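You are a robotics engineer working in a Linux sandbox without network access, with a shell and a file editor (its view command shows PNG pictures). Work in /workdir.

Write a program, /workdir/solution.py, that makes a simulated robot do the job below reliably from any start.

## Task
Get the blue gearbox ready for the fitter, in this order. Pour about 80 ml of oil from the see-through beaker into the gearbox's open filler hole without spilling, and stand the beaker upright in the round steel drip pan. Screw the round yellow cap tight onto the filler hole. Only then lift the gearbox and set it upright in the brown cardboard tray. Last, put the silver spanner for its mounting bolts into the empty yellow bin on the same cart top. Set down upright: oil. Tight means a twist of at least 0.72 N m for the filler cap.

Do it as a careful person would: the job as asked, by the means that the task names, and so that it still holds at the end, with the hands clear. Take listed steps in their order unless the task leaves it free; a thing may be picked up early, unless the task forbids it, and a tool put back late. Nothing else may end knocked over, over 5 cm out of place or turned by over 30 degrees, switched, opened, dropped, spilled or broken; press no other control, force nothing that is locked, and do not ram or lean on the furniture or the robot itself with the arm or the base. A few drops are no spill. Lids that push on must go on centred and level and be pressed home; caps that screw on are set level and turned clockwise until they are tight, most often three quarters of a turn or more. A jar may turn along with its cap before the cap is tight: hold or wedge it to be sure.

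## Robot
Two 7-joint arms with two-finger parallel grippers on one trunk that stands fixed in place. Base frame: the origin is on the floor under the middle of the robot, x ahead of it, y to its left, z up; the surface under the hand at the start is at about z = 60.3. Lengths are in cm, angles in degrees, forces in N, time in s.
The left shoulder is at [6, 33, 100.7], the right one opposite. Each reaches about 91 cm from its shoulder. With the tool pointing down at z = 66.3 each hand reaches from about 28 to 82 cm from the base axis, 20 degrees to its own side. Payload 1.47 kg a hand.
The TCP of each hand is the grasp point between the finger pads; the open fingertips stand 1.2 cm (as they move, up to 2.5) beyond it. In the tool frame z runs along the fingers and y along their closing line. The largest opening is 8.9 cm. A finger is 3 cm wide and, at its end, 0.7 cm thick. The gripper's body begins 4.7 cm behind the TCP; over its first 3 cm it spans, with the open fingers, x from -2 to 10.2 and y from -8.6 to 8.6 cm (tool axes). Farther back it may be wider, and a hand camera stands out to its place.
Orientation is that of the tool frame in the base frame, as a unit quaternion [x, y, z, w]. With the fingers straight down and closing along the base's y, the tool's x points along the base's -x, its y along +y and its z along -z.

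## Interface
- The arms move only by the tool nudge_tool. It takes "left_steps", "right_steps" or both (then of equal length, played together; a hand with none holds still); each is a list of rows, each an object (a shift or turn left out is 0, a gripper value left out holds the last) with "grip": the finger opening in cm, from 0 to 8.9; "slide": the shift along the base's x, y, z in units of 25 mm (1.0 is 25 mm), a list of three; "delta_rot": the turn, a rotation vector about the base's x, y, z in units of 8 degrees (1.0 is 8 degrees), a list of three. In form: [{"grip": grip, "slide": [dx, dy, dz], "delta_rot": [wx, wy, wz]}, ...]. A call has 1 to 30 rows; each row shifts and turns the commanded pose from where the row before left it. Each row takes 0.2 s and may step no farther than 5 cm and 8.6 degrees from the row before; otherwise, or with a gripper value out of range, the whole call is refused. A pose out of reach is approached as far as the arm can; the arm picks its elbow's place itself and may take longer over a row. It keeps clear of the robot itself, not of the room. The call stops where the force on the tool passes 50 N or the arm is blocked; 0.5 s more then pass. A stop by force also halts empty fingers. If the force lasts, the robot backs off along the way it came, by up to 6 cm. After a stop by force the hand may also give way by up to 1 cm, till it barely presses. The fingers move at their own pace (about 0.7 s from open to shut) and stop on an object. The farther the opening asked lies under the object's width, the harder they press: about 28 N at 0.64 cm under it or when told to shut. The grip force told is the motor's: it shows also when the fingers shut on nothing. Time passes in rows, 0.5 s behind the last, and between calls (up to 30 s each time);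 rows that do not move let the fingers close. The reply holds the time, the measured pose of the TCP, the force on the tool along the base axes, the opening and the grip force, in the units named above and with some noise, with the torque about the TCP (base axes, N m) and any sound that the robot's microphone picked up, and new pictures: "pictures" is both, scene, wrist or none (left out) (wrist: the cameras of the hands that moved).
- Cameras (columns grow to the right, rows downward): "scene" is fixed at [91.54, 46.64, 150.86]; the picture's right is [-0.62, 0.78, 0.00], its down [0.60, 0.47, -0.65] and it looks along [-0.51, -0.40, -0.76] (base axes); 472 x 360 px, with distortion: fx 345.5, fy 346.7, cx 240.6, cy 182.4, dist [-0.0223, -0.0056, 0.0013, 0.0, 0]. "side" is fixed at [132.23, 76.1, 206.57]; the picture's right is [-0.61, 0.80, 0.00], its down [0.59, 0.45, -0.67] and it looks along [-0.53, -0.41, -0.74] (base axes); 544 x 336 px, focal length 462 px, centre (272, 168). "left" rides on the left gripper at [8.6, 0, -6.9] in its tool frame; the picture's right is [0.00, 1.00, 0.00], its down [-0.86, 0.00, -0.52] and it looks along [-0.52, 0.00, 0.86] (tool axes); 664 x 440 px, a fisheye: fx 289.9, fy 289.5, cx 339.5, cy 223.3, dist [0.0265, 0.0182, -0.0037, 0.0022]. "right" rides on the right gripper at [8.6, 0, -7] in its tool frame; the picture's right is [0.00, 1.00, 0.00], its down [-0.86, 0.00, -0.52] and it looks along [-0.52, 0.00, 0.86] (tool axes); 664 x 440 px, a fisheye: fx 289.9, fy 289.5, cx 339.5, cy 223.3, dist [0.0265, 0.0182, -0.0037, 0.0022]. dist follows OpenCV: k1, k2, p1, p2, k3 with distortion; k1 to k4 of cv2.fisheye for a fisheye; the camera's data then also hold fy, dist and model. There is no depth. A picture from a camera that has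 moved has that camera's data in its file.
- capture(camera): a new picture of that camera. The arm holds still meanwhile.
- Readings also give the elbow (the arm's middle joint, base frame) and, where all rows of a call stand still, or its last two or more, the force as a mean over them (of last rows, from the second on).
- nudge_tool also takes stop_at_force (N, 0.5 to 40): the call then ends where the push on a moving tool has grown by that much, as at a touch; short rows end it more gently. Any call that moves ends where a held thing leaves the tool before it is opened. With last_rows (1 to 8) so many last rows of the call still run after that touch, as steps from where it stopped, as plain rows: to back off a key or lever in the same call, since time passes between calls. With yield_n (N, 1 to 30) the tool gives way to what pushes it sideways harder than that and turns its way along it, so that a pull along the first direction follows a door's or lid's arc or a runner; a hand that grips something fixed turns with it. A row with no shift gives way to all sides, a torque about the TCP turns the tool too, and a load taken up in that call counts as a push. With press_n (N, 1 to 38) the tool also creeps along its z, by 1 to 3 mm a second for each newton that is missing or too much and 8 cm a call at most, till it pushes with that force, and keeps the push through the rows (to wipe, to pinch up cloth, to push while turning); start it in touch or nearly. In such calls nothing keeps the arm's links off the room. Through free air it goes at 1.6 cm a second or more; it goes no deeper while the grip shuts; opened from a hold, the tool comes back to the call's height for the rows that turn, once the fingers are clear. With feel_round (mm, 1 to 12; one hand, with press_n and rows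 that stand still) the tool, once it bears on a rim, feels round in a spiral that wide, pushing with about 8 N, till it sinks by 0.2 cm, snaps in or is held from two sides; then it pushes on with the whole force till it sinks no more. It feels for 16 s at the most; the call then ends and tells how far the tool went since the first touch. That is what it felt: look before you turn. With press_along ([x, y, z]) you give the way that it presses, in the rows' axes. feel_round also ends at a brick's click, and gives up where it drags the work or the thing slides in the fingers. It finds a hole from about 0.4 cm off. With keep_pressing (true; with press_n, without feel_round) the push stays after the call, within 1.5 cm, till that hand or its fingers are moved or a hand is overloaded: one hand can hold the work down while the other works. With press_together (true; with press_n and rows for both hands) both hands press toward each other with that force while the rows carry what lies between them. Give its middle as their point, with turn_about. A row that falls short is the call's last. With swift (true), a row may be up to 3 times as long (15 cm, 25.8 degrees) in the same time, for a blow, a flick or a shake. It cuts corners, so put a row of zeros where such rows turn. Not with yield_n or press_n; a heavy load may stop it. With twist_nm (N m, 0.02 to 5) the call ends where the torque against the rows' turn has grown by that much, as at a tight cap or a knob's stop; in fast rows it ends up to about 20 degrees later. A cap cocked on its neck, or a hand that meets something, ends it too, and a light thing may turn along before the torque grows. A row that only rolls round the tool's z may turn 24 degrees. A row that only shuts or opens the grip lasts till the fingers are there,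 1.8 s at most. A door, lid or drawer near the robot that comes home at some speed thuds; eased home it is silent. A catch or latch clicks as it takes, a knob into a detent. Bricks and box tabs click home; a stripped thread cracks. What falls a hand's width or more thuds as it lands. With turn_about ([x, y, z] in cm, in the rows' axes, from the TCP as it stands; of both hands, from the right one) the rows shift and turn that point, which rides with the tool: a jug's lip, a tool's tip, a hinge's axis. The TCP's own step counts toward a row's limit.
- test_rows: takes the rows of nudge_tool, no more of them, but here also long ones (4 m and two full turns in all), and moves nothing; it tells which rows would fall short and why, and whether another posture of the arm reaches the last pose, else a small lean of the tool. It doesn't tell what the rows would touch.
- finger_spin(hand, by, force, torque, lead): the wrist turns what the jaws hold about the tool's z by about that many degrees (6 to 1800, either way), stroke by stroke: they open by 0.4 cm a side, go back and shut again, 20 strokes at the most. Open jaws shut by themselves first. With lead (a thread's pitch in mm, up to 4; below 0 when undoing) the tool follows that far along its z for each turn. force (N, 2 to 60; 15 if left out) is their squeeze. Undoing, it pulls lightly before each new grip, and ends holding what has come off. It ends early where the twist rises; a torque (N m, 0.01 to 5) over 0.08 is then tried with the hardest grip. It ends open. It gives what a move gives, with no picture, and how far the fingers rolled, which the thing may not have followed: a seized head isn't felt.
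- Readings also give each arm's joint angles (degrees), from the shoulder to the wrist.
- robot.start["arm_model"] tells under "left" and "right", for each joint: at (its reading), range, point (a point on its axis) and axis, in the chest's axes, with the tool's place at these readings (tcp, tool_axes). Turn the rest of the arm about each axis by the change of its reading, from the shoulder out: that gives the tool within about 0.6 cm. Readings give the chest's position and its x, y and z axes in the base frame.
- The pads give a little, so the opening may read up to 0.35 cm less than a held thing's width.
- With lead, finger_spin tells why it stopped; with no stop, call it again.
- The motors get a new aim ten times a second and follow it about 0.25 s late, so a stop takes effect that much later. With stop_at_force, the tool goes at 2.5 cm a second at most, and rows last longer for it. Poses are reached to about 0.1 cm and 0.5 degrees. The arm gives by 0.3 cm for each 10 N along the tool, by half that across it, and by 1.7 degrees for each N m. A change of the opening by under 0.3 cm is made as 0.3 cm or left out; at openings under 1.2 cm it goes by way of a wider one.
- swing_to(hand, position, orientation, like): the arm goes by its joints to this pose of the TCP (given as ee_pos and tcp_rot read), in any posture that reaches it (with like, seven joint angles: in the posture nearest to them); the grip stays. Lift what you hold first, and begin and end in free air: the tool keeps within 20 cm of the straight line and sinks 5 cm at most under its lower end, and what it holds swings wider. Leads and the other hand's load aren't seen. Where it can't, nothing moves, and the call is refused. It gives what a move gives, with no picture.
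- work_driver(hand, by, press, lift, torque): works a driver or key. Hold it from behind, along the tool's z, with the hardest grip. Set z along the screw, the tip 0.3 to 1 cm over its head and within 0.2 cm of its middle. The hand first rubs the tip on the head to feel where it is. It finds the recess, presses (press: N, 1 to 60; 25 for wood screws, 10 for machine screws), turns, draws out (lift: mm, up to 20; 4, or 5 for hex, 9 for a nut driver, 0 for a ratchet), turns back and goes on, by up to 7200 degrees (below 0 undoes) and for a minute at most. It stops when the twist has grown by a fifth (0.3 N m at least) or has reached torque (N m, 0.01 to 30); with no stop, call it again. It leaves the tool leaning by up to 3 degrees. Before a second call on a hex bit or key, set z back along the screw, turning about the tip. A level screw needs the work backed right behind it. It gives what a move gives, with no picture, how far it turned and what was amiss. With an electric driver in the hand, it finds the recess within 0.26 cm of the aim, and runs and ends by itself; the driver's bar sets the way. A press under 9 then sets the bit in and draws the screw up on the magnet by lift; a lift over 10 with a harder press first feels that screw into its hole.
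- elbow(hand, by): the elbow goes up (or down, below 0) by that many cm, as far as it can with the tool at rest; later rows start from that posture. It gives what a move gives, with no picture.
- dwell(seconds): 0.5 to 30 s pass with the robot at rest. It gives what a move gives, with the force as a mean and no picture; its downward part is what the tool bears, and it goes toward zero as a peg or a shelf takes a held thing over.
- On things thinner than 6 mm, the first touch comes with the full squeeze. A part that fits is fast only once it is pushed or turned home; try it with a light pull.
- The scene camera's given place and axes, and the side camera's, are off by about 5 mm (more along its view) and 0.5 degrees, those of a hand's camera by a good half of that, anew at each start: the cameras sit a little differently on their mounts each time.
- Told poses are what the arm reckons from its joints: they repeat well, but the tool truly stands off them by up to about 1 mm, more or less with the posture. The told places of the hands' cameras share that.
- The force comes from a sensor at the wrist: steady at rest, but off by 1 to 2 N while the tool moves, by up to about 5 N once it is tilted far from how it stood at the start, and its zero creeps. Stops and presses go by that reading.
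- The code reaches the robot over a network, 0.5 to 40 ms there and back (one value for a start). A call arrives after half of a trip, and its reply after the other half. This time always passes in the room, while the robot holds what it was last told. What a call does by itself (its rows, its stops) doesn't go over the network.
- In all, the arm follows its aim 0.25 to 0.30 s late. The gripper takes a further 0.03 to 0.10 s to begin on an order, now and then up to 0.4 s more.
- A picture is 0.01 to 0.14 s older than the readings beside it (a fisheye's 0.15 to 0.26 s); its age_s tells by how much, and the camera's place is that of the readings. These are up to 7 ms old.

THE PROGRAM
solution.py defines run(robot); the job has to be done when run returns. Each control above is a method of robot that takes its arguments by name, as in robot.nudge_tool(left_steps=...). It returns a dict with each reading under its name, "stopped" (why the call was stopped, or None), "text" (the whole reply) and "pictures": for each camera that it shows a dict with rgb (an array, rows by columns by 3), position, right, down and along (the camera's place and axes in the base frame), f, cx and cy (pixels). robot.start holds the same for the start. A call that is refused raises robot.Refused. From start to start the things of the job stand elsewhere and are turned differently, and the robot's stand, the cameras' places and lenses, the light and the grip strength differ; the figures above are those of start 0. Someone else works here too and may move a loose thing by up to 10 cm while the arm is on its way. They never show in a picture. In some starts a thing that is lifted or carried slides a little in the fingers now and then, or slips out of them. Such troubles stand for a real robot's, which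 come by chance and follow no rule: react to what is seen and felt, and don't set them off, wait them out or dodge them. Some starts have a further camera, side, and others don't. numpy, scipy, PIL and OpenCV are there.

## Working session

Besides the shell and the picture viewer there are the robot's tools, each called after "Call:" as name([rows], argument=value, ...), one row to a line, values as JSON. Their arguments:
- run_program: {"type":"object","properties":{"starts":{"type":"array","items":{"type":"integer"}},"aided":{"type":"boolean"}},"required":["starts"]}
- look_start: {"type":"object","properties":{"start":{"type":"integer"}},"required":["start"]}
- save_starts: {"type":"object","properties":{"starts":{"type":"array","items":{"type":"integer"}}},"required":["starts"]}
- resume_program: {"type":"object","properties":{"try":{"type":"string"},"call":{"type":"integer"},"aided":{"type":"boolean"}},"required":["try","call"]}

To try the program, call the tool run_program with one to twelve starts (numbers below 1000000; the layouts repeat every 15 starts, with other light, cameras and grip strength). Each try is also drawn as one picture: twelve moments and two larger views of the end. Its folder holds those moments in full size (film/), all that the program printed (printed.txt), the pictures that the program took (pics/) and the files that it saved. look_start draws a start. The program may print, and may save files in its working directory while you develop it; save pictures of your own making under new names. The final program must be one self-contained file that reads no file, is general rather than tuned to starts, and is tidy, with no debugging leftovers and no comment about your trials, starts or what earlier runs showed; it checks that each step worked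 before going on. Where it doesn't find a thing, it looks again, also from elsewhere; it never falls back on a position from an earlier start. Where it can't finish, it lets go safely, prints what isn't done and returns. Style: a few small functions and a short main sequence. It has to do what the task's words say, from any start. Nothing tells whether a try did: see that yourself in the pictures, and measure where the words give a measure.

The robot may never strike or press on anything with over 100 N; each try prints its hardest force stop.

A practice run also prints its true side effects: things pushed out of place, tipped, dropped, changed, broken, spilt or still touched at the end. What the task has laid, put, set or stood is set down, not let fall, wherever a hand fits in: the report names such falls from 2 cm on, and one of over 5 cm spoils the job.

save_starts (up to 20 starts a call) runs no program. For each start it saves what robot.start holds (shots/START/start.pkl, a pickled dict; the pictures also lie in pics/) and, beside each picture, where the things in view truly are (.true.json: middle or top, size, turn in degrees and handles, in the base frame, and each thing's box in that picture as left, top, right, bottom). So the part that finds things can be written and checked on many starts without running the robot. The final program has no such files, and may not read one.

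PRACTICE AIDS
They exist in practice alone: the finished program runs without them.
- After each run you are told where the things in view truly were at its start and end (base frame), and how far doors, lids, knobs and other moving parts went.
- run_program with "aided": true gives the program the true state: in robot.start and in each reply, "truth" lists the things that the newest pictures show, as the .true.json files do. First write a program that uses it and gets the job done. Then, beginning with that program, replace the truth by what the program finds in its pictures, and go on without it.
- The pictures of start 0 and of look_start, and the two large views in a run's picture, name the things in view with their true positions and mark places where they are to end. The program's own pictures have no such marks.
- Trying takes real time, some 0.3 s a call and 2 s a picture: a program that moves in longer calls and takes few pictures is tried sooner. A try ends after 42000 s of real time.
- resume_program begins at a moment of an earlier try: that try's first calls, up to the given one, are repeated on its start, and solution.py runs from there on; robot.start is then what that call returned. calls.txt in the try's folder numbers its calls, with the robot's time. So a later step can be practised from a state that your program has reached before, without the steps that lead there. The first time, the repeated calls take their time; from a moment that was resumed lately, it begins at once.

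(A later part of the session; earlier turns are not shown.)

View /workdir/runs/014_start11/film.png

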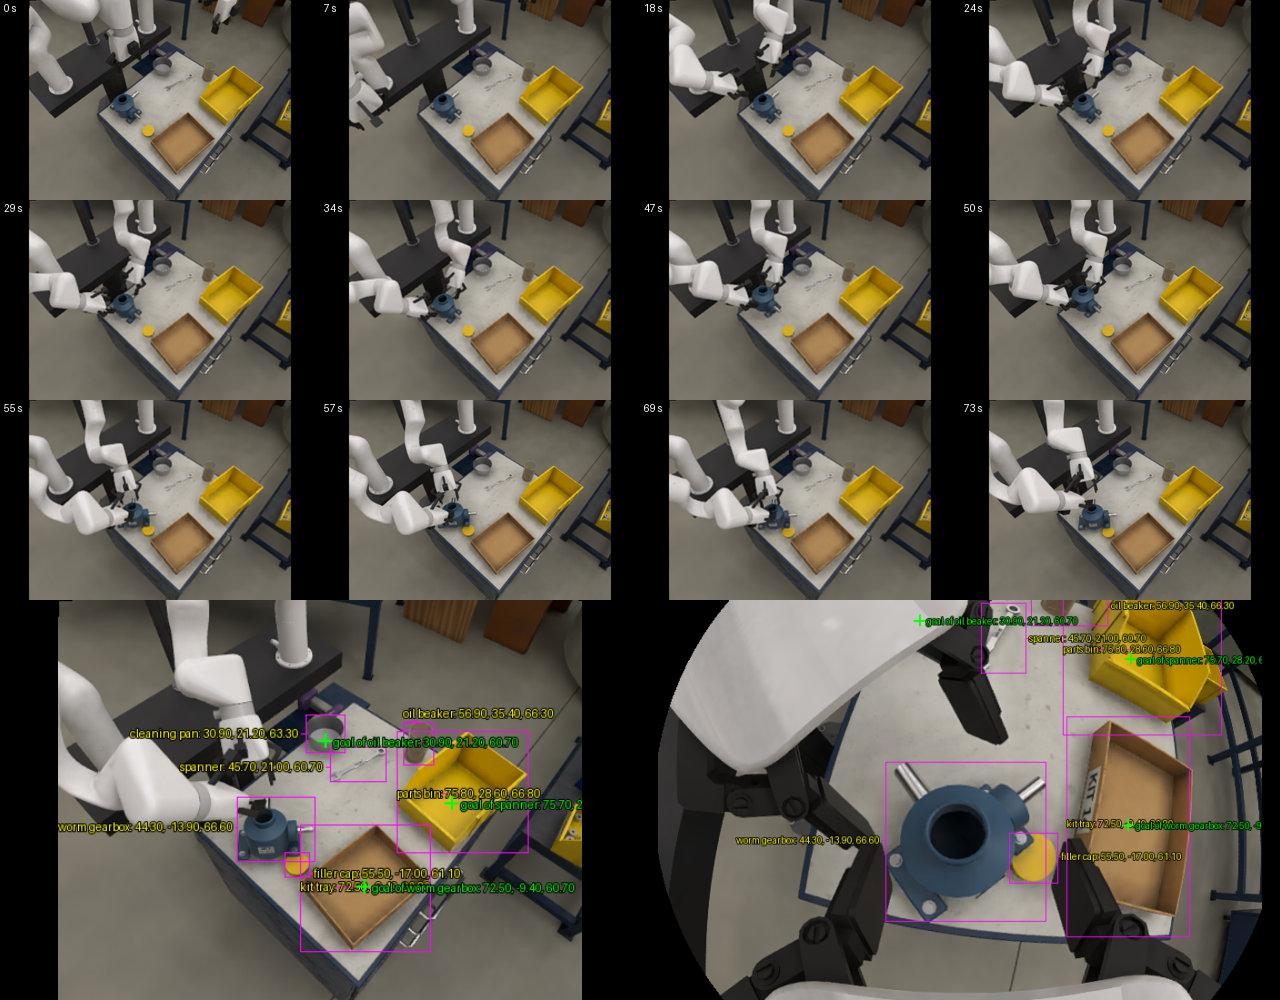

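```bash
cd /workdir; ls; ls dev runs | head -100; wc -l src/*; cat src/a_head.py src/b_vision.py src/c_room.py
```

```text
build.py
dev
mont.py
pics
runs
shots
solution.py
src
start0
v
dev:
base.py
c1.py
cam.py
data.py
e1.py
e2.py
e3.py
e4.py
e5.py
e6.py
e7.py
fix0.npy
geo.py
lib.py
log.py
m1.py
m2.py
m3.py
m4.py
mounts.pkl
p1.py
p2.py
show.py
t_bad.py
t_cal.py
t_dim.py
t_plan.py
t_rim.py
t_survey.py
truths.pkl
x1.py

runs:
002_start0
003_start0
004_start0
005_start0
006_start0
007_start0
008_start2
008_start3
010_start0
011_start1
011_start10
011_start11
011_start12
011_start2
011_start3
011_start4
011_start5
011_start6
011_start7
011_start8
011_start9
012_start13
012_start14
013_start3
014_start10
014_start11
014_start12
014_start13
014_start2
014_start4
014_start7
014_start8
   97 src/a_head.py
  195 src/b_vision.py
   54 src/c_room.py
  155 src/d_robot.py
   89 src/e_look.py
  153 src/f_oil.py
   80 src/g_cap.py
  117 src/h_carry.py
   34 src/i_spanner.py
   17 src/j_main.py
  991 total
"""Fill, cap and pack a gearbox, then put its spanner away.

Lengths are in cm, angles in degrees, forces in N. A thing's place is (x, y, yaw); a hand's pose is
(x, y, z, yaw, tilt, roll). Things are found by their outlines in the hand cameras' pictures.
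"""
import cv2
import numpy as np
from scipy.ndimage import gaussian_filter, map_coordinates
from scipy.optimize import brentq, least_squares
from scipy.spatial.distance import cdist
from scipy.spatial.transform import Rotation

TABLE = 60.3
FLOOR = 0.4                  # of the pan, the tray and the bin, above the table
NECK_TOP, CAP_TOP = TABLE + 11.76, TABLE + 12.2
HOLE_RADIUS, BODY_RADIUS, CAP_RADIUS = 2.33, 5.57, 3.2
BEAKER_HEIGHT, RIM_RADIUS = 12.0, 3.565
OPEN = 8.9
CRUISE = TABLE + 26          # hands travel at this height


class Failed(Exception):
    """A step did not work."""


def require(condition, complaint):
    if not condition:
        raise Failed(complaint)


# ---------------------------------------------------------------- geometry

def stack(*columns):
    return np.stack(np.broadcast_arrays(*columns), -1).astype(float)


def grid(*axes):
    """All combinations of the axes' values, as one flat array per axis."""
    return [a.ravel() for a in np.meshgrid(*axes, indexing="ij")]


def wrap(angle):
    return (angle + 180) % 360 - 180


def ramp(value, low, high):
    return np.clip((value - low) / (high - low), 0, 1)


def frame(yaw, tilt=0.0, roll=0.0):
    """Tool axes: camera side facing `yaw`, fingers leaning that way by `tilt`, then rolled about that way."""
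    angles = stack(yaw, roll, np.negative(tilt))
    matrices = Rotation.from_euler("ZXY", angles.reshape(-1, 3), degrees=True).as_matrix() * [1, -1, -1]
    return matrices.reshape(angles.shape + (3,))


def axes(pose):
    return frame(pose[..., 3], pose[..., 4], pose[..., 5])


def turn(yaw):
    return frame(yaw) * [1, -1, -1]


def ahead(yaw, distance, z=0.0):
    return stack(distance * np.cos(np.radians(yaw)), distance * np.sin(np.radians(yaw)), z)


def at(place, z):
    return stack(place[..., 0], place[..., 1], z)


def aim(point, yaw, tilt=0.0, roll=0.0, offset=(0, 0, 0)):
    """The hand pose that brings the tool-frame point `offset` to `point`."""
    position = point - (frame(yaw, tilt, roll) @ np.array(offset, float)[..., None])[..., 0]
    return stack(*np.moveaxis(position, -1, 0), yaw, tilt, roll)


def shifted(pose, by):
    return pose + stack(*np.moveaxis(np.array(by, float), -1, 0), 0, 0, 0)


def raised(pose, height):
    return shifted(pose, stack(0, 0, height))


def beside(pose, place, lift=0.0):
    """A hand pose given in a thing's own axes, in the base frame."""
    position = (turn(place[..., 2]) @ pose[..., :3, None])[..., 0] + at(place, lift)
    return aim(position, pose[..., 3] + place[..., 2], pose[..., 4], pose[..., 5])


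def carried(shape, pose):
    """Tool-frame points in the base frame."""
    return pose[..., None, :3] + shape @ np.swapaxes(axes(pose), -1, -2)


# ---------------------------------------------------------------- what things look like

def ring(radius, z, x=0.0, y=0.0, count=24):
    """A level circle as (point, tangent) pairs; array arguments give several circles."""
    angles = np.linspace(0, 360, count, endpoint=False)
    points = stack(x, y, z)[..., None, :] + ahead(angles, np.asarray(radius)[..., None])
    return np.stack(np.broadcast_arrays(points, ahead(angles + 90, 1)), -2)


def lines(z, *corners, step=1.0):
    """A level polyline and its mirror image across the x axis, as (point, tangent) pairs."""
    pairs = []
    for a, b in zip(corners, corners[1:]):
        a, b = np.append(a, z), np.append(b, z)
        count = max(1, round(np.linalg.norm(b - a) / step))
        pairs += [(a + (b - a) * (i + 0.5) / count, (b - a) / np.linalg.norm(b - a)) for i in range(count)]
    return np.concatenate([pairs, np.array(pairs) * [1, -1, 1]])


def oblong(z, x, y, step):
    return lines(z, (-x, 0), (-x, y), (x, y), (x, 0), step=step)


SHOULDER = ring(BODY_RADIUS, TABLE + 8.38, count=36)
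HOLE = ring(HOLE_RADIUS, NECK_TOP, count=36)
FITTINGS = [lines(TABLE + 1, (5.4, 5), (8.4, 5), (8.4, 2.8)), lines(TABLE + 1, (-5.4, 5), (-8.4, 5), (-8.4, 0)),
            lines(TABLE + 5.5, (8.6, 0.65), (12.6, 0.65), (12.6, 0), step=0.7),
            lines(TABLE + 5.7, (6.5, 1), (11, 1), (11, 0), step=0.7) @ turn(90).T]
PAINT = [("blue", 1, ring(4.4, TABLE + 9.2, count=8)), ("blue", 0.5, ring(0.8, TABLE + 7, x=7, count=4))]

# name: (the turn after which it looks alike, outlines, [(colour, weight, where)])
LOOKS = {
    "gearbox": (360, [SHOULDER, HOLE, *FITTINGS], PAINT),
    "capped gearbox": (360, [SHOULDER, ring(CAP_RADIUS, CAP_TOP, count=36), *FITTINGS], PAINT),
    "cap": (0, [ring(CAP_RADIUS, TABLE + 1.6, count=48), ring(CAP_RADIUS, TABLE)],
            [("yellow", 1, ring(2, TABLE + 0.8, count=8)), ("yellow", -1, ring(4.6, TABLE + 0.8, count=8))]),
    "beaker": (0, [ring(RIM_RADIUS, TABLE + BEAKER_HEIGHT, count=60), ring(3.17, TABLE)],
               [("tan", 0.5, ring(1.5, TABLE + 3, count=6)), ("tan", 0.3, ring(1.5, TABLE + 9, count=6)),
                ("brown", -0.5, ring(5.5, TABLE + 3, count=6))]),
    "pan": (0, [ring(6.15, TABLE + 6, count=48), ring(5.45, TABLE + 0.3)], [("grey", 0.3, ring(3, TABLE + 2))]),
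    "tray": (180, [oblong(TABLE + 4.8, 12.75, 9.8, 1.3)],
             [("brown", 1, oblong(TABLE + 4.8, 11, 8, 5)), ("brown", -0.5, oblong(TABLE + 4.8, 15, 12, 6))]),
    "bin": (360, [lines(TABLE + 13, (-8.3, 9.6), (13.3, 9.6), (13.3, 0), step=1.3),
                  lines(TABLE + 7.4, (-13.4, 9.5), (-13.4, 0), step=1.3)],
            [("yellow", 1, oblong(TABLE + 11, 11, 8, 5))]),
    "spanner": (360, [ring(1.45, TABLE + 0.6, x=-8.93, count=16), ring(0.8, TABLE + 0.6, x=-8.93, count=10),
                      lines(TABLE + 0.6, (-7.2, 0.56), (6.3, 0.56), step=1.1),
                      lines(TABLE + 0.6, (6.6, 0.56), (8, 1.5), (10.35, 1.45), step=0.6),
                      lines(TABLE + 0.6, (10.35, 0.74), (8.78, 0.74), (8.78, 0), step=0.6)],
                [("grey", 0.6, lines(TABLE + 0.6, (-7, 0), (8, 0), step=2)),
                 ("grey", 0.6, lines(TABLE + 0.6, (-6, 1.6), (6, 1.6), step=3))]),
}


# ---------------------------------------------------------------- seeing

class View:
    """A hand camera's picture, white-balanced on the gripper's body at its lower edge."""

    def __init__(self, picture, mount):
        self.camera, self.mount = picture, mount
        rgb = cv2.GaussianBlur(picture["rgb"].astype(np.float32), (0, 0), 0.8) + 4
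        column = int(picture["cx"])
        white = np.median(rgb[-15:-2, column - 60:column + 60], (0, 1))
        r, g, b = np.moveaxis(np.log(rgb / white), -1, 0)
        self.image = np.dstack([(r + g + b) / 3, (r + g) / 2 - b, r - g])    # light, yellowness, redness

    def pixels(self, points, mount=None):
        """Where points show; `mount` is the camera's shift and turn from its nominal place."""
        c, mount = self.camera, self.mount if mount is None else mount
        local = (points - c["position"]) @ np.array([c["right"], c["down"], c["along"]]).T - mount[:3]
        local = local @ Rotation.from_rotvec(mount[3:], degrees=True).as_matrix()
        across = np.hypot(local[..., 0], local[..., 1]) + 1e-9
        angle = np.arctan2(across, local[..., 2])
        scale = angle * np.polyval([*c["dist"][::-1], 1], angle ** 2) / across
        return local[..., :2] * scale[..., None] * [c["f"], c["fy"]] + [c["cx"] - 0.5, c["cy"] - 0.5]

    def trace(self, outline, mount=None):
        """An outline's pixels and its normals there (outward for a ring)."""
        pixels = self.pixels(outline[..., 0, :], mount)
        normals = (self.pixels(outline[..., 0, :] + 0.05 * outline[..., 1, :], mount) - pixels) @ [[0, 1], [-1, 0]]
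        return pixels, normals / (np.linalg.norm(normals, axis=-1, keepdims=True) + 1e-9)

    def sample(self, pixels):
        return np.stack([map_coordinates(self.image[..., i], [pixels[..., 1], pixels[..., 0]], order=1, cval=np.nan)
                         for i in range(3)], -1)

    def contrast(self, outline):
        """How the picture changes across each point of an outline."""
        pixels, normals = self.trace(outline)
        return np.nan_to_num(self.sample(pixels + normals) - self.sample(pixels - normals))


def colours(image):
    """How well each pixel fits each colour, from 0 to 1."""
    light, yellowness, redness = np.moveaxis(image, -1, 0)
    yellow = ramp(yellowness - 2 * redness, 0.35, 0.65)
    return {"yellow": yellow,
            "brown": ramp(redness, 0.08, 0.16) * (1 - yellow),
            "tan": ramp(yellowness, 0.0, 0.15) * (1 - yellow),
            "blue": ramp(-yellowness - redness, 0.3, 0.55) * ramp(light, -2.0, -1.5),
            "grey": ramp(abs(yellowness) + abs(redness), 0.45, 0.25) * ramp(light, -1.2, -0.7)}


def level_maps(views, xs, ys, z):
    """Colours and edge directions (as doubled angles) in the plane at height z, over all views."""
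    plane = stack(xs[:, None], ys, z)
    maps, total = {}, 0
    for view in views:
        smooth = cv2.GaussianBlur(view.image, (0, 0), 20 / max(view.camera["position"][2] - z, 10))
        image = cv2.remap(smooth, view.pixels(plane).astype(np.float32), None, cv2.INTER_LINEAR,
                          borderValue=(np.nan,) * 3)
        along_x, along_y = np.gradient(image, axis=(0, 1))
        slope = np.nan_to_num(along_x + 1j * along_y)
        layers = dict(colours(image), edge=(slope ** 2).sum(-1) / ((abs(slope) ** 2).sum(-1) + 0.025 ** 2))
        trust = (image[..., 0] > -3) * (30 / np.linalg.norm(plane - view.camera["position"], axis=-1)) ** 4
        total = total + trust
        for key, layer in layers.items():
            maps[key] = maps.get(key, 0) + np.nan_to_num(layer) * trust
    return {key: gaussian_filter(layer / (total + 0.02), 1.0)[::2, ::2].astype(layers[key].dtype)
            for key, layer in maps.items()}


def search(views, name, low, high, lift):
    """The few places between the corners `low` and `high` at which a thing's looks fit best, with their scores."""
    period, outlines, patches = LOOKS[name]
    cell, border = 0.4, 50
    xs, ys = (np.arange(a - border * cell, b + border * cell, cell / 2) for a, b in zip(low, high))
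    outline = np.concatenate(outlines)
    terms = [("edge", point, -complex(way[0], -way[1]) ** 2 / len(outline)) for point, way in outline]
    terms += [(colour, point, weight / len(where) / 2) for colour, weight, where in patches for point in where[:, 0]]
    maps = {z: level_maps(views, xs, ys, z + lift) for z in {point[2] for _, point, _ in terms}}

    def score_map(yaw):
        spin, total = complex(*ahead(yaw, 1)[:2]), 0
        for key, (x, y, z), weight in terms:
            offset = complex(x, y) * spin / cell
            i, j = round(offset.real), round(offset.imag)
            layer = maps[z][key][border + i:i - border, border + j:j - border]
            total = total + (layer * (weight / spin ** 2 if key == "edge" else weight)).real
        return total

    yaws = np.arange(0, max(period, 1), 4)
    scores = np.array([score_map(yaw) for yaw in yaws])
    for _ in range(4):
        k, i, j = np.unravel_index(scores.argmax(), scores.shape)
        yield np.array([low[0] + i * cell, low[1] + j * cell, yaws[k]]), scores[k, i, j]
        scores[:, max(i - 25, 0):i + 26, max(j - 25, 0):j + 26] = -1


def nearest_edges(view, outline, mount, reach):
    """For each point of an outline the edge nearby in the picture: its pixel, its normal and its strength."""
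    pixels, normals = view.trace(outline, mount)
    steps = np.arange(-reach - 1, reach + 1.01, 0.2)
    profile = view.sample(pixels[:, None] + steps[:, None] * normals[:, None])
    contrast = np.nan_to_num(np.linalg.norm(profile[:, 8:] - profile[:, :-8], axis=-1))
    steps, peaks = steps[5:-5], contrast[:, 1:-1]
    peaks = peaks * (peaks >= np.maximum(contrast[:, 2:], contrast[:, :-2]))
    pick = (np.sqrt(peaks) * np.exp(-(steps / reach) ** 2)).argmax(1)
    return pixels + steps[pick, None] * normals, normals, ramp(peaks[np.arange(len(pick)), pick], 0.02, 0.08)


def fit_outline(views, model, guess, spread, reaches=(10, 6, 3, 2)):
    """Fit model(values) -> (outline, camera mount or None) to the edges in the views.

    Gives the values and, for each view, the share of the outline that lies on an edge.
    """
    def misses(values):
        outline, mount = model(values)
        return np.array([((view.pixels(outline[:, 0], mount) - pixels) * normals).sum(1)
                         for view, (pixels, normals, _) in zip(views, found)])

    values = guess = np.array(guess, float)
    for reach in reaches:
        found = [nearest_edges(view, *model(values), reach) for view in views]
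        strength = np.array([edges[2] for edges in found])
        values = least_squares(lambda v: np.r_[(misses(v) * strength).ravel(), (v - guess) / spread],
                               values, loss="cauchy", f_scale=reach / 3, max_nfev=15).x
    return values, ((abs(misses(values)) < 1.5) * strength).mean(1)


def refine(views, name, place, lift=0.0):
    """A thing's exact place near a guess, and the share of its outline that shows there in the best view."""
    outline = np.concatenate(LOOKS[name][1])
    place, shares = fit_outline(views, lambda p: (outline @ turn(p[2]).T + [at(p, lift), np.zeros(3)], None),
                                place, [2, 2, 10])
    return place, shares.max()


def find(views, name, low, high, lift=0.0):
    """A thing's place between the corners `low` and `high`, and how sure that is."""
    fits = [(*refine(views, name, place, lift), score) for place, score in search(views, name, low, high, lift)]
    return max(((place, share + score) for place, share, score in fits), key=lambda fit: fit[1])




# ---------------------------------------------------------------- room to move

# upright solids: (x, y, half length, half width, rounding, height)
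HOUSING = [(0, 0, 0, 0, BODY_RADIUS, 8.4), (0, 0, 0, 0, 4.4, 9.4), (0, 0, 0, 0, CAP_RADIUS, 12.3)]
FEET_AND_BOSS = [(0, 0, 8.4, 5, 0, 1.7), (7, 0, 1.3, 2.8, 0, 8.3)]
SHAFTS = [(10, 0, 2.6, 0.65, 0, 6.2), (0, 8, 1, 3, 0, 6.7)]
SOLIDS = {"gearbox": HOUSING + FEET_AND_BOSS + SHAFTS, "capped gearbox": HOUSING + FEET_AND_BOSS + SHAFTS,
          "cap": [(0, 0, 0, 0, CAP_RADIUS, 1.6)], "beaker": [(0, 0, 0, 0, RIM_RADIUS, BEAKER_HEIGHT)],
          "pan": [(0, 0, 0, 0, 6.2, 6)], "tray": [(0, 0, 13, 10, 0, 5)], "bin": [(0, 0, 13.6, 10, 0, 13)],
          "spanner": [(0, 0, 10.4, 1.5, 0, 0.8)]}
ROBOT_BEAM = [(0, 0, 16, 50, 0, 14)]
WALL = 0.7


def fingertip(width):
    """How far the fingers reach beyond the grasp point at this opening."""
    return 2.46 - 0.105 * (width / 2 - 0.95) ** 2


def hand_shape(width):
    """Tool-frame points on the outside of a hand with this opening."""
    finger = [(0, fingertip(width)), (0.7, fingertip(width)), (1.5, 0.3), (0, -1), (1.5, -1.5), (2.5, -3),
              (3.5, -5), (4.3, -6.5), (4.3, -8)]
    half = [(x, width / 2 + y, z) for x in (-1.5, 0, 1.5) for y, z in finger]
    half += [(x, y, z) for x in (-2, 2.5) for y in (2, 5.4) for z in (-4.7, -8, -12, -16)]
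    half += [(x, 1.4, z) for x in (6, 10.5) for z in (-6.3, -9.5)] + [(-5.8, 2.5, z) for z in (-8, -12)]
    half += [(x, y, z) for x, y in ((5, 0), (0, 5), (-5, 0)) for z in (-20, -26)]
    return np.concatenate([half, np.array(half) * [1, -1, 1]])


def clearance(points, solids, place=np.zeros(3), within=False):
    """The least distance of each set of points from a thing's solids or, `within` it, from its wall."""
    x, y, z = np.moveaxis((points - at(place, TABLE)) @ turn(place[2]), -1, 0)

    def beyond(a, b):
        return np.hypot(np.maximum(a, 0), np.maximum(b, 0)) + np.minimum(np.maximum(a, b), 0)

    gaps = []
    for centre_x, centre_y, half_x, half_y, rounding, height in solids:
        level = beyond(abs(x - centre_x) - half_x, abs(y - centre_y) - half_y) - rounding
        gaps.append(beyond(-level - WALL if within else level, z - height).min(-1))
    return np.min(gaps, 0)


def tight(margin):
    """The cost of a margin: it grows beyond any use as the margin vanishes."""
    return 1 / np.maximum(margin, 1e-3)


def cheapest(cost, what):
    require(cost.min() < 20, f"there is no room to {what}")
    return np.unravel_index(cost.argmin(), cost.shape)
```

```bash
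cd /workdir; cat src/d_robot.py src/e_look.py
```

```text
# ---------------------------------------------------------------- the robot

def effort(paths):
    """The rows that it takes, at full pace, to get to each point along paths that are played together."""
    steps = np.diff(paths, axis=1)
    rows = np.maximum(np.linalg.norm(steps[..., :3], axis=-1) / 3, np.linalg.norm(steps[..., 3:], axis=-1) / 5)
    return np.r_[0, np.cumsum(rows.max(0) + 1e-6)]


def rows_along(poses):
    turns = Rotation.from_matrix(axes(poses[1:]) @ np.swapaxes(axes(poses[:-1]), -1, -2)).as_rotvec(degrees=True)
    return [{"slide": (slide / 2.5).tolist(), "delta_rot": (spin / 8).tolist()}
            for slide, spin in zip(np.diff(poses[:, :3], axis=0), turns)]


class Arm:
    """One arm with its gripper and camera."""

    def __init__(self, cell, name, side):
        self.cell, self.name, self.side = cell, name, side
        self.shoulder = np.array(cell.reply["chest position"]) + [6, 33 * side, 0]
        self.parked = aim(np.array([42, 45 * side, 100]), 0)
        self.mount = np.zeros(6)
        self.taken_from = None       # where the hand took up what it holds

    def read(self, key):
        return np.array(self.cell.reply[f"{self.name}_{key}"], float)

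    def bearing(self, pose):
        return np.degrees(np.arctan2(pose[..., 1] - self.shoulder[1], pose[..., 0] - self.shoulder[0]))

    def unwound(self, pose):
        """The same pose, with its yaw within the wrist's range."""
        return aim(pose[:3], self.bearing(pose) + wrap(pose[3] - self.bearing(pose)), *pose[4:])

    @property
    def pose(self):
        upright = Rotation.from_quat(self.read("tcp_rot")).as_matrix() * [1, -1, -1]
        yaw, roll, dip = Rotation.from_matrix(upright).as_euler("ZXY", degrees=True)
        return self.unwound(np.r_[self.read("ee_pos"), yaw, -dip, roll])

    def spare_reach(self, poses):
        x, y, z = np.moveaxis(((self.shoulder - poses[..., :3])[..., None, :] @ axes(poses))[..., 0, :], -1, 0)
        return 64.9 - np.hypot(z + 24.7, np.hypot(x, y) - 7.6)

    def strain(self, poses):
        """The cost of poses for which the arm is nearly stretched, folded or wound up."""
        spare, twist = self.spare_reach(poses), abs(wrap(poses[..., 3] - self.bearing(poses)))
        return 2 * tight(spare - 0.5) + 2 * tight(45 - spare) + 15 * tight(160 - twist)

    def path_to(self, pose):
        """The straight way to a pose, drawn in toward the shoulder where it would be out of reach."""
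        path = np.linspace(self.pose, self.unwound(pose), 40)
        spare = self.spare_reach(path)
        return shifted(path, ahead(self.bearing(path), np.minimum(spare - min(3, spare[0], spare[-1]), 0)))

    def go(self, pose, pace=1.0):
        self.cell.go({self: pose}, pace)

    def rise(self, pace=1.0):
        if self.pose[2] < CRUISE - 0.5:
            self.go(raised(self.pose, CRUISE - self.pose[2]), pace)

    def travel(self, pose, pace=1.0):
        """Go to above a pose, over everything that stands on the cart."""
        self.rise(pace)
        self.go(raised(pose, max(CRUISE - pose[2], 0)), pace)

    def swing(self, pose):
        """Take up a pose in the arm's plain posture, with an empty hand."""
        self.rise()
        bearing = float(self.bearing(pose))
        self.cell.call("swing_to", hand=self.name, position=pose[:3].tolist(),
                       orientation=Rotation.from_matrix(axes(pose)).as_quat().tolist(),
                       like=[-self.side * bearing, 10, 0, 110, 0, 55, self.side * wrap(float(pose[3]) - bearing)])

    def grip(self, width):
        self.cell.call("nudge_tool", **{f"{self.name}_steps": [{"grip": float(width)}]})

    def holds(self, width):
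        return abs(self.read("gripper_width") - width) < 0.5 and self.read("grasp_force") > 8

    def touch_down(self, depth, force=3):
        """Sink slowly by up to `depth`; tells whether the hand or its load has touched something."""
        return self.cell.play({self: self.path_to(raised(self.pose, -depth))}, 0.05, stop_at_force=force)

    def take_up(self, width, squeeze, pace=1.0):
        """Close the fingers on a thing of this width and lift it."""
        self.grip(squeeze)
        require(self.holds(width), "the fingers have not closed on the thing")
        self.taken_from = self.pose
        self.go(raised(self.pose, 2), 0.2)
        self.rise(pace)
        require(self.holds(width), "the thing has slipped out")

    def set_down(self, pose, opening, clear, force=3):
        """Lower the load to a pose, feeling the way from the height `clear` on; let go of it and rise."""
        self.go(raised(pose, clear), 0.5)
        self.cell.go({self: raised(pose, 1)}, 0.2, stop_at_force=force + 1)
        require(self.touch_down(2.5, force), "there is nothing to set the load on")
        self.grip(opening)
        self.taken_from = None
        self.go(raised(self.pose, 5), 0.3)
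        self.rise()

    def look(self):
        self.cell.call("dwell", seconds=0.5)
        return View(self.cell.robot.capture(camera=self.name)["pictures"][self.name], self.mount)


class Cell:
    """The robot and what it knows of the things on the cart."""

    def __init__(self, robot):
        self.robot, self.reply = robot, robot.start
        self.arms = self.left, self.right = Arm(self, "left", 1), Arm(self, "right", -1)
        self.places = dict.fromkeys(name for name in LOOKS if name != "capped gearbox")
        self.oil_at_start = None

    def call(self, tool, **arguments):
        try:
            self.reply = getattr(self.robot, tool)(**arguments)
        except self.robot.Refused as refusal:
            raise Failed(f"{tool} was refused: {refusal}") from None

    def play(self, paths, pace, **options):
        """Move hands along their paths together, easing in and out; tells whether the motion was stopped."""
        rows = effort(np.array(list(paths.values()))) / pace
        calls = int(np.ceil(rows[-1] / 30))
        t = np.linspace(0, 1, int(np.ceil(rows[-1] / calls)) + 1)
        for i in range(calls):
            marks = (i + t * t * (3 - 2 * t)) / calls * rows[-1]
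            steps = {f"{arm.name}_steps": rows_along(stack(*(np.interp(marks, rows, column) for column in path.T)))
                     for arm, path in paths.items()}
            self.call("nudge_tool", **steps, **options)
            if self.reply["stopped"]:
                return True
        return False

    def follow(self, paths, pace=1.0, **options):
        require(not self.play(paths, pace, **options), f"a move was stopped: {self.reply['stopped']}")
        for arm, path in paths.items():
            miss = arm.pose - path[-1]
            require(np.linalg.norm(miss[:3]) < 0.8 and abs(wrap(miss[3:])).max() < 3,
                    f"the {arm.name} arm fell short of its aim")

    def go(self, poses, pace=1.0, **options):
        self.follow({arm: arm.path_to(pose) for arm, pose in poses.items()}, pace, **options)

    def room(self, points, skip=(), within=None):
        """The least distance of each set of points from the things on the cart and from the robot's beam."""
        return np.min([clearance(points, SOLIDS[name], place, name == within) for name, place in self.places.items()
                       if place is not None and name not in skip] + [clearance(points, ROBOT_BEAM)], 0)


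# ---------------------------------------------------------------- finding things

CART = (20, -38), (92, 50)
SURE = {"gearbox": 1.3, "capped gearbox": 1.3, "cap": 1.8, "beaker": 1.1, "pan": 1.05, "tray": 1.6, "bin": 1.65,
        "spanner": 1.5}
VIEWPOINTS = np.array([[(47, 27, 95, 0, 0, 0), (47, -19, 95, 0, 0, 0)],
                       [(64, 22, 92, 0, 28, 0), (64, -14, 92, 0, 28, 0)],
                       [(42, 30, 87, -70, 10, 0), (42, -22, 87, 70, 10, 0)],
                       [(62, 30, 87, -70, 10, 0), (62, -14, 87, 70, 10, 0)]], float)


def survey(cell, needed):
    """Find the things on the cart, from further viewpoints as long as a needed one is missing."""
    for arm, pose in zip(cell.arms, VIEWPOINTS[0]):
        arm.swing(pose)
    views, missing = [arm.look() for arm in cell.arms], set(cell.places)
    for poses in VIEWPOINTS[1:]:
        cell.go(dict(zip(cell.arms, poses)))
        views += [arm.look() for arm in cell.arms]
        for name in list(missing):
            place, sureness = find(views, name, *CART)
            if sureness > SURE[name]:
                cell.places[name] = place
                missing.remove(name)
        if missing.isdisjoint(needed):
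            break
    cell.go({arm: arm.parked for arm in cell.arms})
    require(missing.isdisjoint(needed), "not found: " + ", ".join(missing.intersection(needed)))


def relocate(cell, name, views, lift=0.0):
    """Find a thing anew around its last place; gives how far it has moved."""
    last = cell.places[name]
    cell.places[name], sureness = find(views, name, last[:2] - 12, last[:2] + 12, lift)
    if sureness < 0.8 * SURE[name]:
        cell.places[name] = last
        raise Failed(f"the {name} is out of sight")
    return np.hypot(*(cell.places[name] - last)[:2])


def in_place(cell, name, views, lift=0.0):
    """Whether a thing shows where it is expected; if so, its place is made exact."""
    place, share = refine(views, name, cell.places[name], lift)
    if share < 0.3 or np.hypot(*(place - cell.places[name])[:2]) > 1:
        return False
    cell.places[name] = place
    return True


def approach(cell, name, plan, heights=(10, 5, 0), pace=1.0):
    """Lower hands to the poses that plan(cell) gives in a thing's own axes, starting afresh if it has moved."""
    for _ in range(4):
        poses = plan(cell)
        for arm, pose in poses.items():
            arm.travel(beside(pose, cell.places[name]), pace)
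        if relocate(cell, name, [arm.look() for arm in poses]) > 1.5:
            continue
        for height in heights:
            paths = {arm: arm.path_to(beside(pose, cell.places[name], height)) for arm, pose in poses.items()}
            if cell.play(paths, 0.25, stop_at_force=5) or not in_place(cell, name, [arm.look() for arm in poses]):
                break
        else:
            cell.go({arm: beside(pose, cell.places[name], heights[-1]) for arm, pose in poses.items()}, 0.1)
            return poses
    raise Failed(f"the hands do not get to the {name}")


def calibrate_cameras(cell):
    """Measure how each camera sits on its hand, from views of the gearbox from all sides."""
    def model(values):
        return np.concatenate([HOLE, SHOULDER]) + [at(values, 0), np.zeros(3)], values[2:]

    for arm in cell.arms:
        views = []
        for yaw, height, *offset in ((-110, 18, 0, 0), (-110, 6, 0, 0), (-10, 6, -5, 4), (70, 6, 0, 0),
                                     (110, 18, -5, -5)):
            hole = at(cell.places["gearbox"], NECK_TOP)
            bearing = arm.bearing(hole)
            arm.go(aim(hole + turn(bearing) @ [*offset, height], bearing + yaw))
            views.append(arm.look())
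            if len(views) == 1:
                relocate(cell, "gearbox", views)
        arm.travel(arm.parked)
        values, shares = fit_outline(views, model, [*cell.places["gearbox"][:2], *np.zeros(6)],
                                     [1, 1, 0.3, 0.3, 0.5, 0.3, 0.3, 0.3], (18, 12, 8, 5, 3, 2))
        require(shares.min() > 0.6, f"the {arm.name} camera's views of the gearbox do not agree")
        arm.mount = values[2:]
```

```bash
cd /workdir; cat src/f_oil.py src/g_cap.py
```

```text
# ---------------------------------------------------------------- the oil

DOSE = 80                            # ml
BEAKER_TILT = 45                     # of the hand that holds the beaker upright; its camera looks into it
RIM_IN_HAND = np.array([0.5, 0, 2.8])
RIM = np.concatenate([ring(3.37, 0, count=48), ring(RIM_RADIUS, 0, count=48)])
GENTLE = 0.5


def bore(depth):
    """The beaker's inner radius at a depth below its rim."""
    return 3.4 - depth / 30


def volume_below(depth, lean=0.0):
    """What the beaker holds below a level that meets its lower wall at this depth, when it leans."""
    depths = np.linspace(depth, BEAKER_HEIGHT - 0.3, 200)
    chord = np.clip((bore(0) - (depths - depth) / np.tan(np.radians(lean) + 1e-9)) / bore(depths), -1, 1)
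    return np.mean(bore(depths) ** 2 * (np.arccos(chord) - chord * np.sqrt(1 - chord ** 2))) * np.ptp(depths)


def lean_keeping(volume):
    """The lean at which the beaker keeps just this volume."""
    return brentq(lambda lean: volume_below(0, lean) - max(volume, 1), 0, 89.9)


def held_outline(arm, outline, offsets):
    """An outline on the held beaker, at offsets from the grasp point in the beaker's axes."""
    attitude = axes(arm.pose) @ frame(0, BEAKER_TILT).T
    placed = outline + np.stack([offsets, 0 * offsets], -2)[..., None, :, :]
    return placed @ attitude.T + [arm.pose[:3], np.zeros(3)]


def find_rim(arm, view):
    """The middle of the held beaker's rim, from the grasp point in the beaker's axes."""
    shifts = np.arange(-0.6, 0.61, 0.1)
    offsets = RIM_IN_HAND + stack(*grid(shifts, shifts[3:-3], np.arange(-3, 0.7, 0.08)))
    contrast = np.linalg.norm(view.contrast(held_outline(arm, RIM[::2], offsets)), axis=-1)
    best = offsets[np.minimum(contrast, 0.1).mean(-1).argmax()]
    rim, shares = fit_outline([view], lambda offset: (held_outline(arm, RIM, offset), None), best, 1, (3, 2))
    require(shares[0] > 0.4, "the beaker does not sit right in the hand")
    return rim


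def measure_oil(arm):
    """The oil in the held, upright beaker, from the depth at which its dark edge shows; and the rim's place."""
    arm.cell.call("dwell", seconds=2)
    view = arm.look()
    rim = find_rim(arm, view)
    shifts = np.arange(-0.3, 0.31, 0.06)
    x, y, depth = grid(shifts, shifts, np.arange(1, 11, 0.04))
    levels = held_outline(arm, ring(bore(depth), -depth, x, y, count=36), rim)
    steps = np.minimum(view.contrast(levels)[..., 0], 0.15).mean(-1)
    require(steps.max() > 0.03, "the oil's level does not show")
    return volume_below(depth[steps.argmax()]), rim


def pouring(hole, yaw, lean, rim):
    """Hand poses that keep the beaker's lip over the filler hole, as low as the housing allows."""
    slope = np.tan(np.radians(lean) + 1e-3)
    height = np.minimum(0.6 + np.maximum(2.7 / slope, BODY_RADIUS / slope - 3.4),
                        1.5 + (BEAKER_HEIGHT + 0.5) * np.cos(np.radians(lean)))
    lip = (rim + [RIM_RADIUS, 0, 0]) @ frame(0, BEAKER_TILT)
    return aim(at(hole, NECK_TOP + height) - ahead(yaw, 0.3), yaw, BEAKER_TILT - lean, 0, lip)


def plan_beaker_grasp(cell, name="beaker"):
    """The pose in which the left hand holds the upright beaker where the named thing stands."""
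    grasps = aim(np.array([0, 0, TABLE + BEAKER_HEIGHT]), np.arange(0, 360, 5), BEAKER_TILT, 0,
                 RIM_IN_HAND @ frame(0, BEAKER_TILT))
    poses = beside(grasps, cell.places[name])
    room = cell.room(carried(hand_shape(OPEN), poses), skip=["beaker", "pan"])
    cost = tight(room) + cell.left.strain(poses) + cell.left.strain(raised(poses, 17))
    return {cell.left: grasps[cheapest(cost, "hold the beaker")]}


def plan_pour(cell, rim):
    """The direction in which to lean the beaker."""
    hole, yaws = cell.places["gearbox"], np.arange(0, 360, 5)
    poses = pouring(hole, yaws[:, None], np.array([0, 25, 35, 45, 55, 65, 80]), rim)
    wall = ring(3.4, np.array([0, -3, -6, -9, -12]), count=12)[..., 0, :].reshape(-1, 3)
    points = carried(np.concatenate([hand_shape(7), (wall + rim) @ frame(0, BEAKER_TILT)]), poses)
    room = np.minimum(cell.room(points, skip=["beaker", "gearbox"]), clearance(points, FEET_AND_BOSS + SHAFTS, hole))
    return yaws[cheapest((tight(room) + cell.left.strain(poses)).max(1), "pour")]


def peek(cell, name, pose):
    """Find a thing from beside a pose over it, where the held beaker does not hide it."""
    arm = cell.left
    poses = shifted(raised(pose, CRUISE - pose[2]), ahead(pose[3] + np.arange(90, 271, 15), 14))
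    arm.travel(poses[arm.strain(poses).argmin()], GENTLE)
    return relocate(cell, name, [arm.look()])


def pour(cell, volume, amount, rim):
    """Pour an amount of the beaker's volume into the filler hole."""
    arm = cell.left
    if peek(cell, "gearbox", pouring(cell.places["gearbox"], plan_pour(cell, rim), 0, rim)) > 1.5:
        return
    yaw, brink, deepest = plan_pour(cell, rim), lean_keeping(volume) - 8, lean_keeping(volume - amount)

    def lean(start, end, pace):
        leans = np.linspace(start, end, 40)
        cell.follow({arm: np.vstack([arm.pose, unwound_poses(leans)])}, pace)

    def unwound_poses(leans):
        return np.array([arm.unwound(pose) for pose in pouring(cell.places["gearbox"], yaw, leans, rim)])

    arm.travel(unwound_poses(np.zeros(1))[0], GENTLE)
    lean(0, brink, GENTLE)
    view = arm.look()
    rim = find_rim(arm, view)
    if in_place(cell, "gearbox", [view]):
        lean(brink, deepest, 0.12)
        cell.call("dwell", seconds=6)
        lean(deepest, brink, 0.4)
    lean(brink, 0, GENTLE)


def stand_beaker(cell, rim):
    arm = cell.left
    for _ in range(3):
        grasp = plan_beaker_grasp(cell, "pan")[arm]
        if peek(cell, "pan", beside(grasp, cell.places["pan"])) < 1.5:
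            break
    rim = find_rim(arm, arm.look())
    pose = aim(at(cell.places["pan"], TABLE + FLOOR + BEAKER_HEIGHT), grasp[3], BEAKER_TILT, 0,
               rim @ frame(0, BEAKER_TILT))
    arm.travel(pose, GENTLE)
    arm.set_down(pose, OPEN, clear=8)
    cell.places["beaker"] = cell.places["pan"]
    arm.go(raised(arm.pose, 6))
    views = [arm.look()]
    relocate(cell, "beaker", views, FLOOR)
    relocate(cell, "pan", views)
    require(np.hypot(*(cell.places["beaker"] - cell.places["pan"])[:2]) < 2.8, "the beaker is not in the pan")


def pour_oil(cell):
    arm = cell.left
    arm.grip(OPEN)
    approach(cell, "beaker", plan_beaker_grasp)
    arm.take_up(6.9, 6.0, GENTLE)
    for _ in range(6):
        volume, rim = measure_oil(arm)
        cell.oil_at_start = cell.oil_at_start or volume
        lacking = DOSE - (cell.oil_at_start - volume)
        if lacking < 5:
            return stand_beaker(cell, rim)
        pour(cell, volume, lacking * 0.92 if lacking > 30 else lacking, rim)
    raise Failed("the oil does not flow as it should")


# ---------------------------------------------------------------- the cap

CAP_WIDTH, TIGHT = 6.35, 0.9         # cm, N m
CAP_GRIP = 0.7                       # the grasp point above the cap's top


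def plan_from_above(cell, name, z):
    """The best pose of the right hand, pointing down, over a thing's middle."""
    grasps = aim(np.array([0, 0, z]), np.arange(0, 360, 10))
    poses = beside(grasps, cell.places[name])
    cost = tight(cell.room(carried(hand_shape(OPEN), poses), skip=[name])) + cell.right.strain(poses)
    return {cell.right: grasps[cheapest(cost, f"reach the {name}")]}


def fit_cap(cell):
    """Set the cap on the filler neck and run it down the thread."""
    arm = cell.right
    arm.grip(OPEN)
    approach(cell, "cap", lambda c: plan_from_above(c, "cap", TABLE + 1.6 + CAP_GRIP))
    arm.take_up(CAP_WIDTH, 0)
    seat = CAP_TOP + 0.4 + CAP_GRIP
    approach(cell, "gearbox", lambda c: plan_from_above(c, "gearbox", seat), heights=(7, 3))
    arm.go(raised(arm.pose, -2.2), 0.3)
    require(arm.holds(CAP_WIDTH), "the cap has slipped out")
    require(arm.touch_down(1.6), "the cap does not meet the neck")
    require(abs(arm.pose[2] - seat) < 0.35, "the cap does not sit on the neck")
    cell.call("finger_spin", hand=arm.name, by=540, lead=4)
    arm.taken_from = None
    arm.grip(OPEN)
    arm.rise()
    cell.places["capped gearbox"] = cell.places.pop("gearbox")
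    del cell.places["cap"]


def plan_tightening(cell):
    """Poses in the gearbox's axes: of one hand on a shaft, then of the other on the cap."""
    shaft, tilt, roll = grid([0, 90], [30, 45, 55, 65], [-30, -15, 0, 15, 30])
    holds = aim(ahead(shaft, np.where(shaft, 9.4, 11.3), TABLE + 5.6), shaft + 180, tilt, roll, (0, 0, 1.2))
    turns = aim(np.array([0, 0, CAP_TOP + CAP_GRIP]), np.arange(0, 360, 10)[:, None] - [0, 20, 40])
    place = cell.places["capped gearbox"]
    hold_poses, turn_poses = beside(holds, place), beside(turns, place)
    hold_points, turn_points = carried(hand_shape(5), hold_poses), carried(hand_shape(8), turn_poses)
    room = np.minimum(cell.room(hold_points, skip=["capped gearbox"]), 3 * clearance(hold_points, HOUSING + FEET_AND_BOSS, place))
    apart = np.array([[cdist(a, b.reshape(-1, 3)).min() for b in turn_points] for a in hold_points])
    wrists = hold_poses[:, :3] - 25 * axes(hold_poses)[..., 2]
    cost = np.array([(tight(room) + holder.strain(hold_poses) + abs(roll) / 100
                      + 8 * tight(15 + holder.side * (wrists[:, 1] - place[1])))[:, None]
                     + 2 * tight(apart - 2) + turner.strain(turn_poses).max(1)
                     for holder, turner in (cell.arms, cell.arms[::-1])])
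    holder, hold, turning = cheapest(cost, "hold the gearbox")
    plan = {cell.arms[holder]: holds[hold], cell.arms[1 - holder]: turns[turning, 0]}
    for arm, width in zip(plan, (5, 8)):
        arm.grip(width)
    return plan


def tighten_cap(cell):
    """Hold the gearbox by a shaft and turn the cap until it is tight."""
    holder, turner = approach(cell, "capped gearbox", plan_tightening)
    holder.grip(0)
    require(0.8 < holder.read("gripper_width") < 2.4, "the hand has missed the shaft")
    start, twist = turner.pose, 0
    for _ in range(10):
        zero = turner.read("torque")[2]
        turner.grip(0)
        require(turner.holds(CAP_WIDTH), "the hand has missed the cap")
        while twist < TIGHT and start[3] - turner.pose[3] < 40:
            step = 1.5 if twist > 0.3 else 5
            cell.call("nudge_tool", **{f"{turner.name}_steps": [{"delta_rot": [0, 0, -step / 8]}, {}, {}]})
            twist = turner.read("torque")[2] - zero
        turner.grip(8)
        if twist >= TIGHT:
            break
        turner.go(start)
    holder.grip(5)
    for arm in (turner, holder):
        arm.rise()
    require(twist >= TIGHT, "the cap does not get tight")
```

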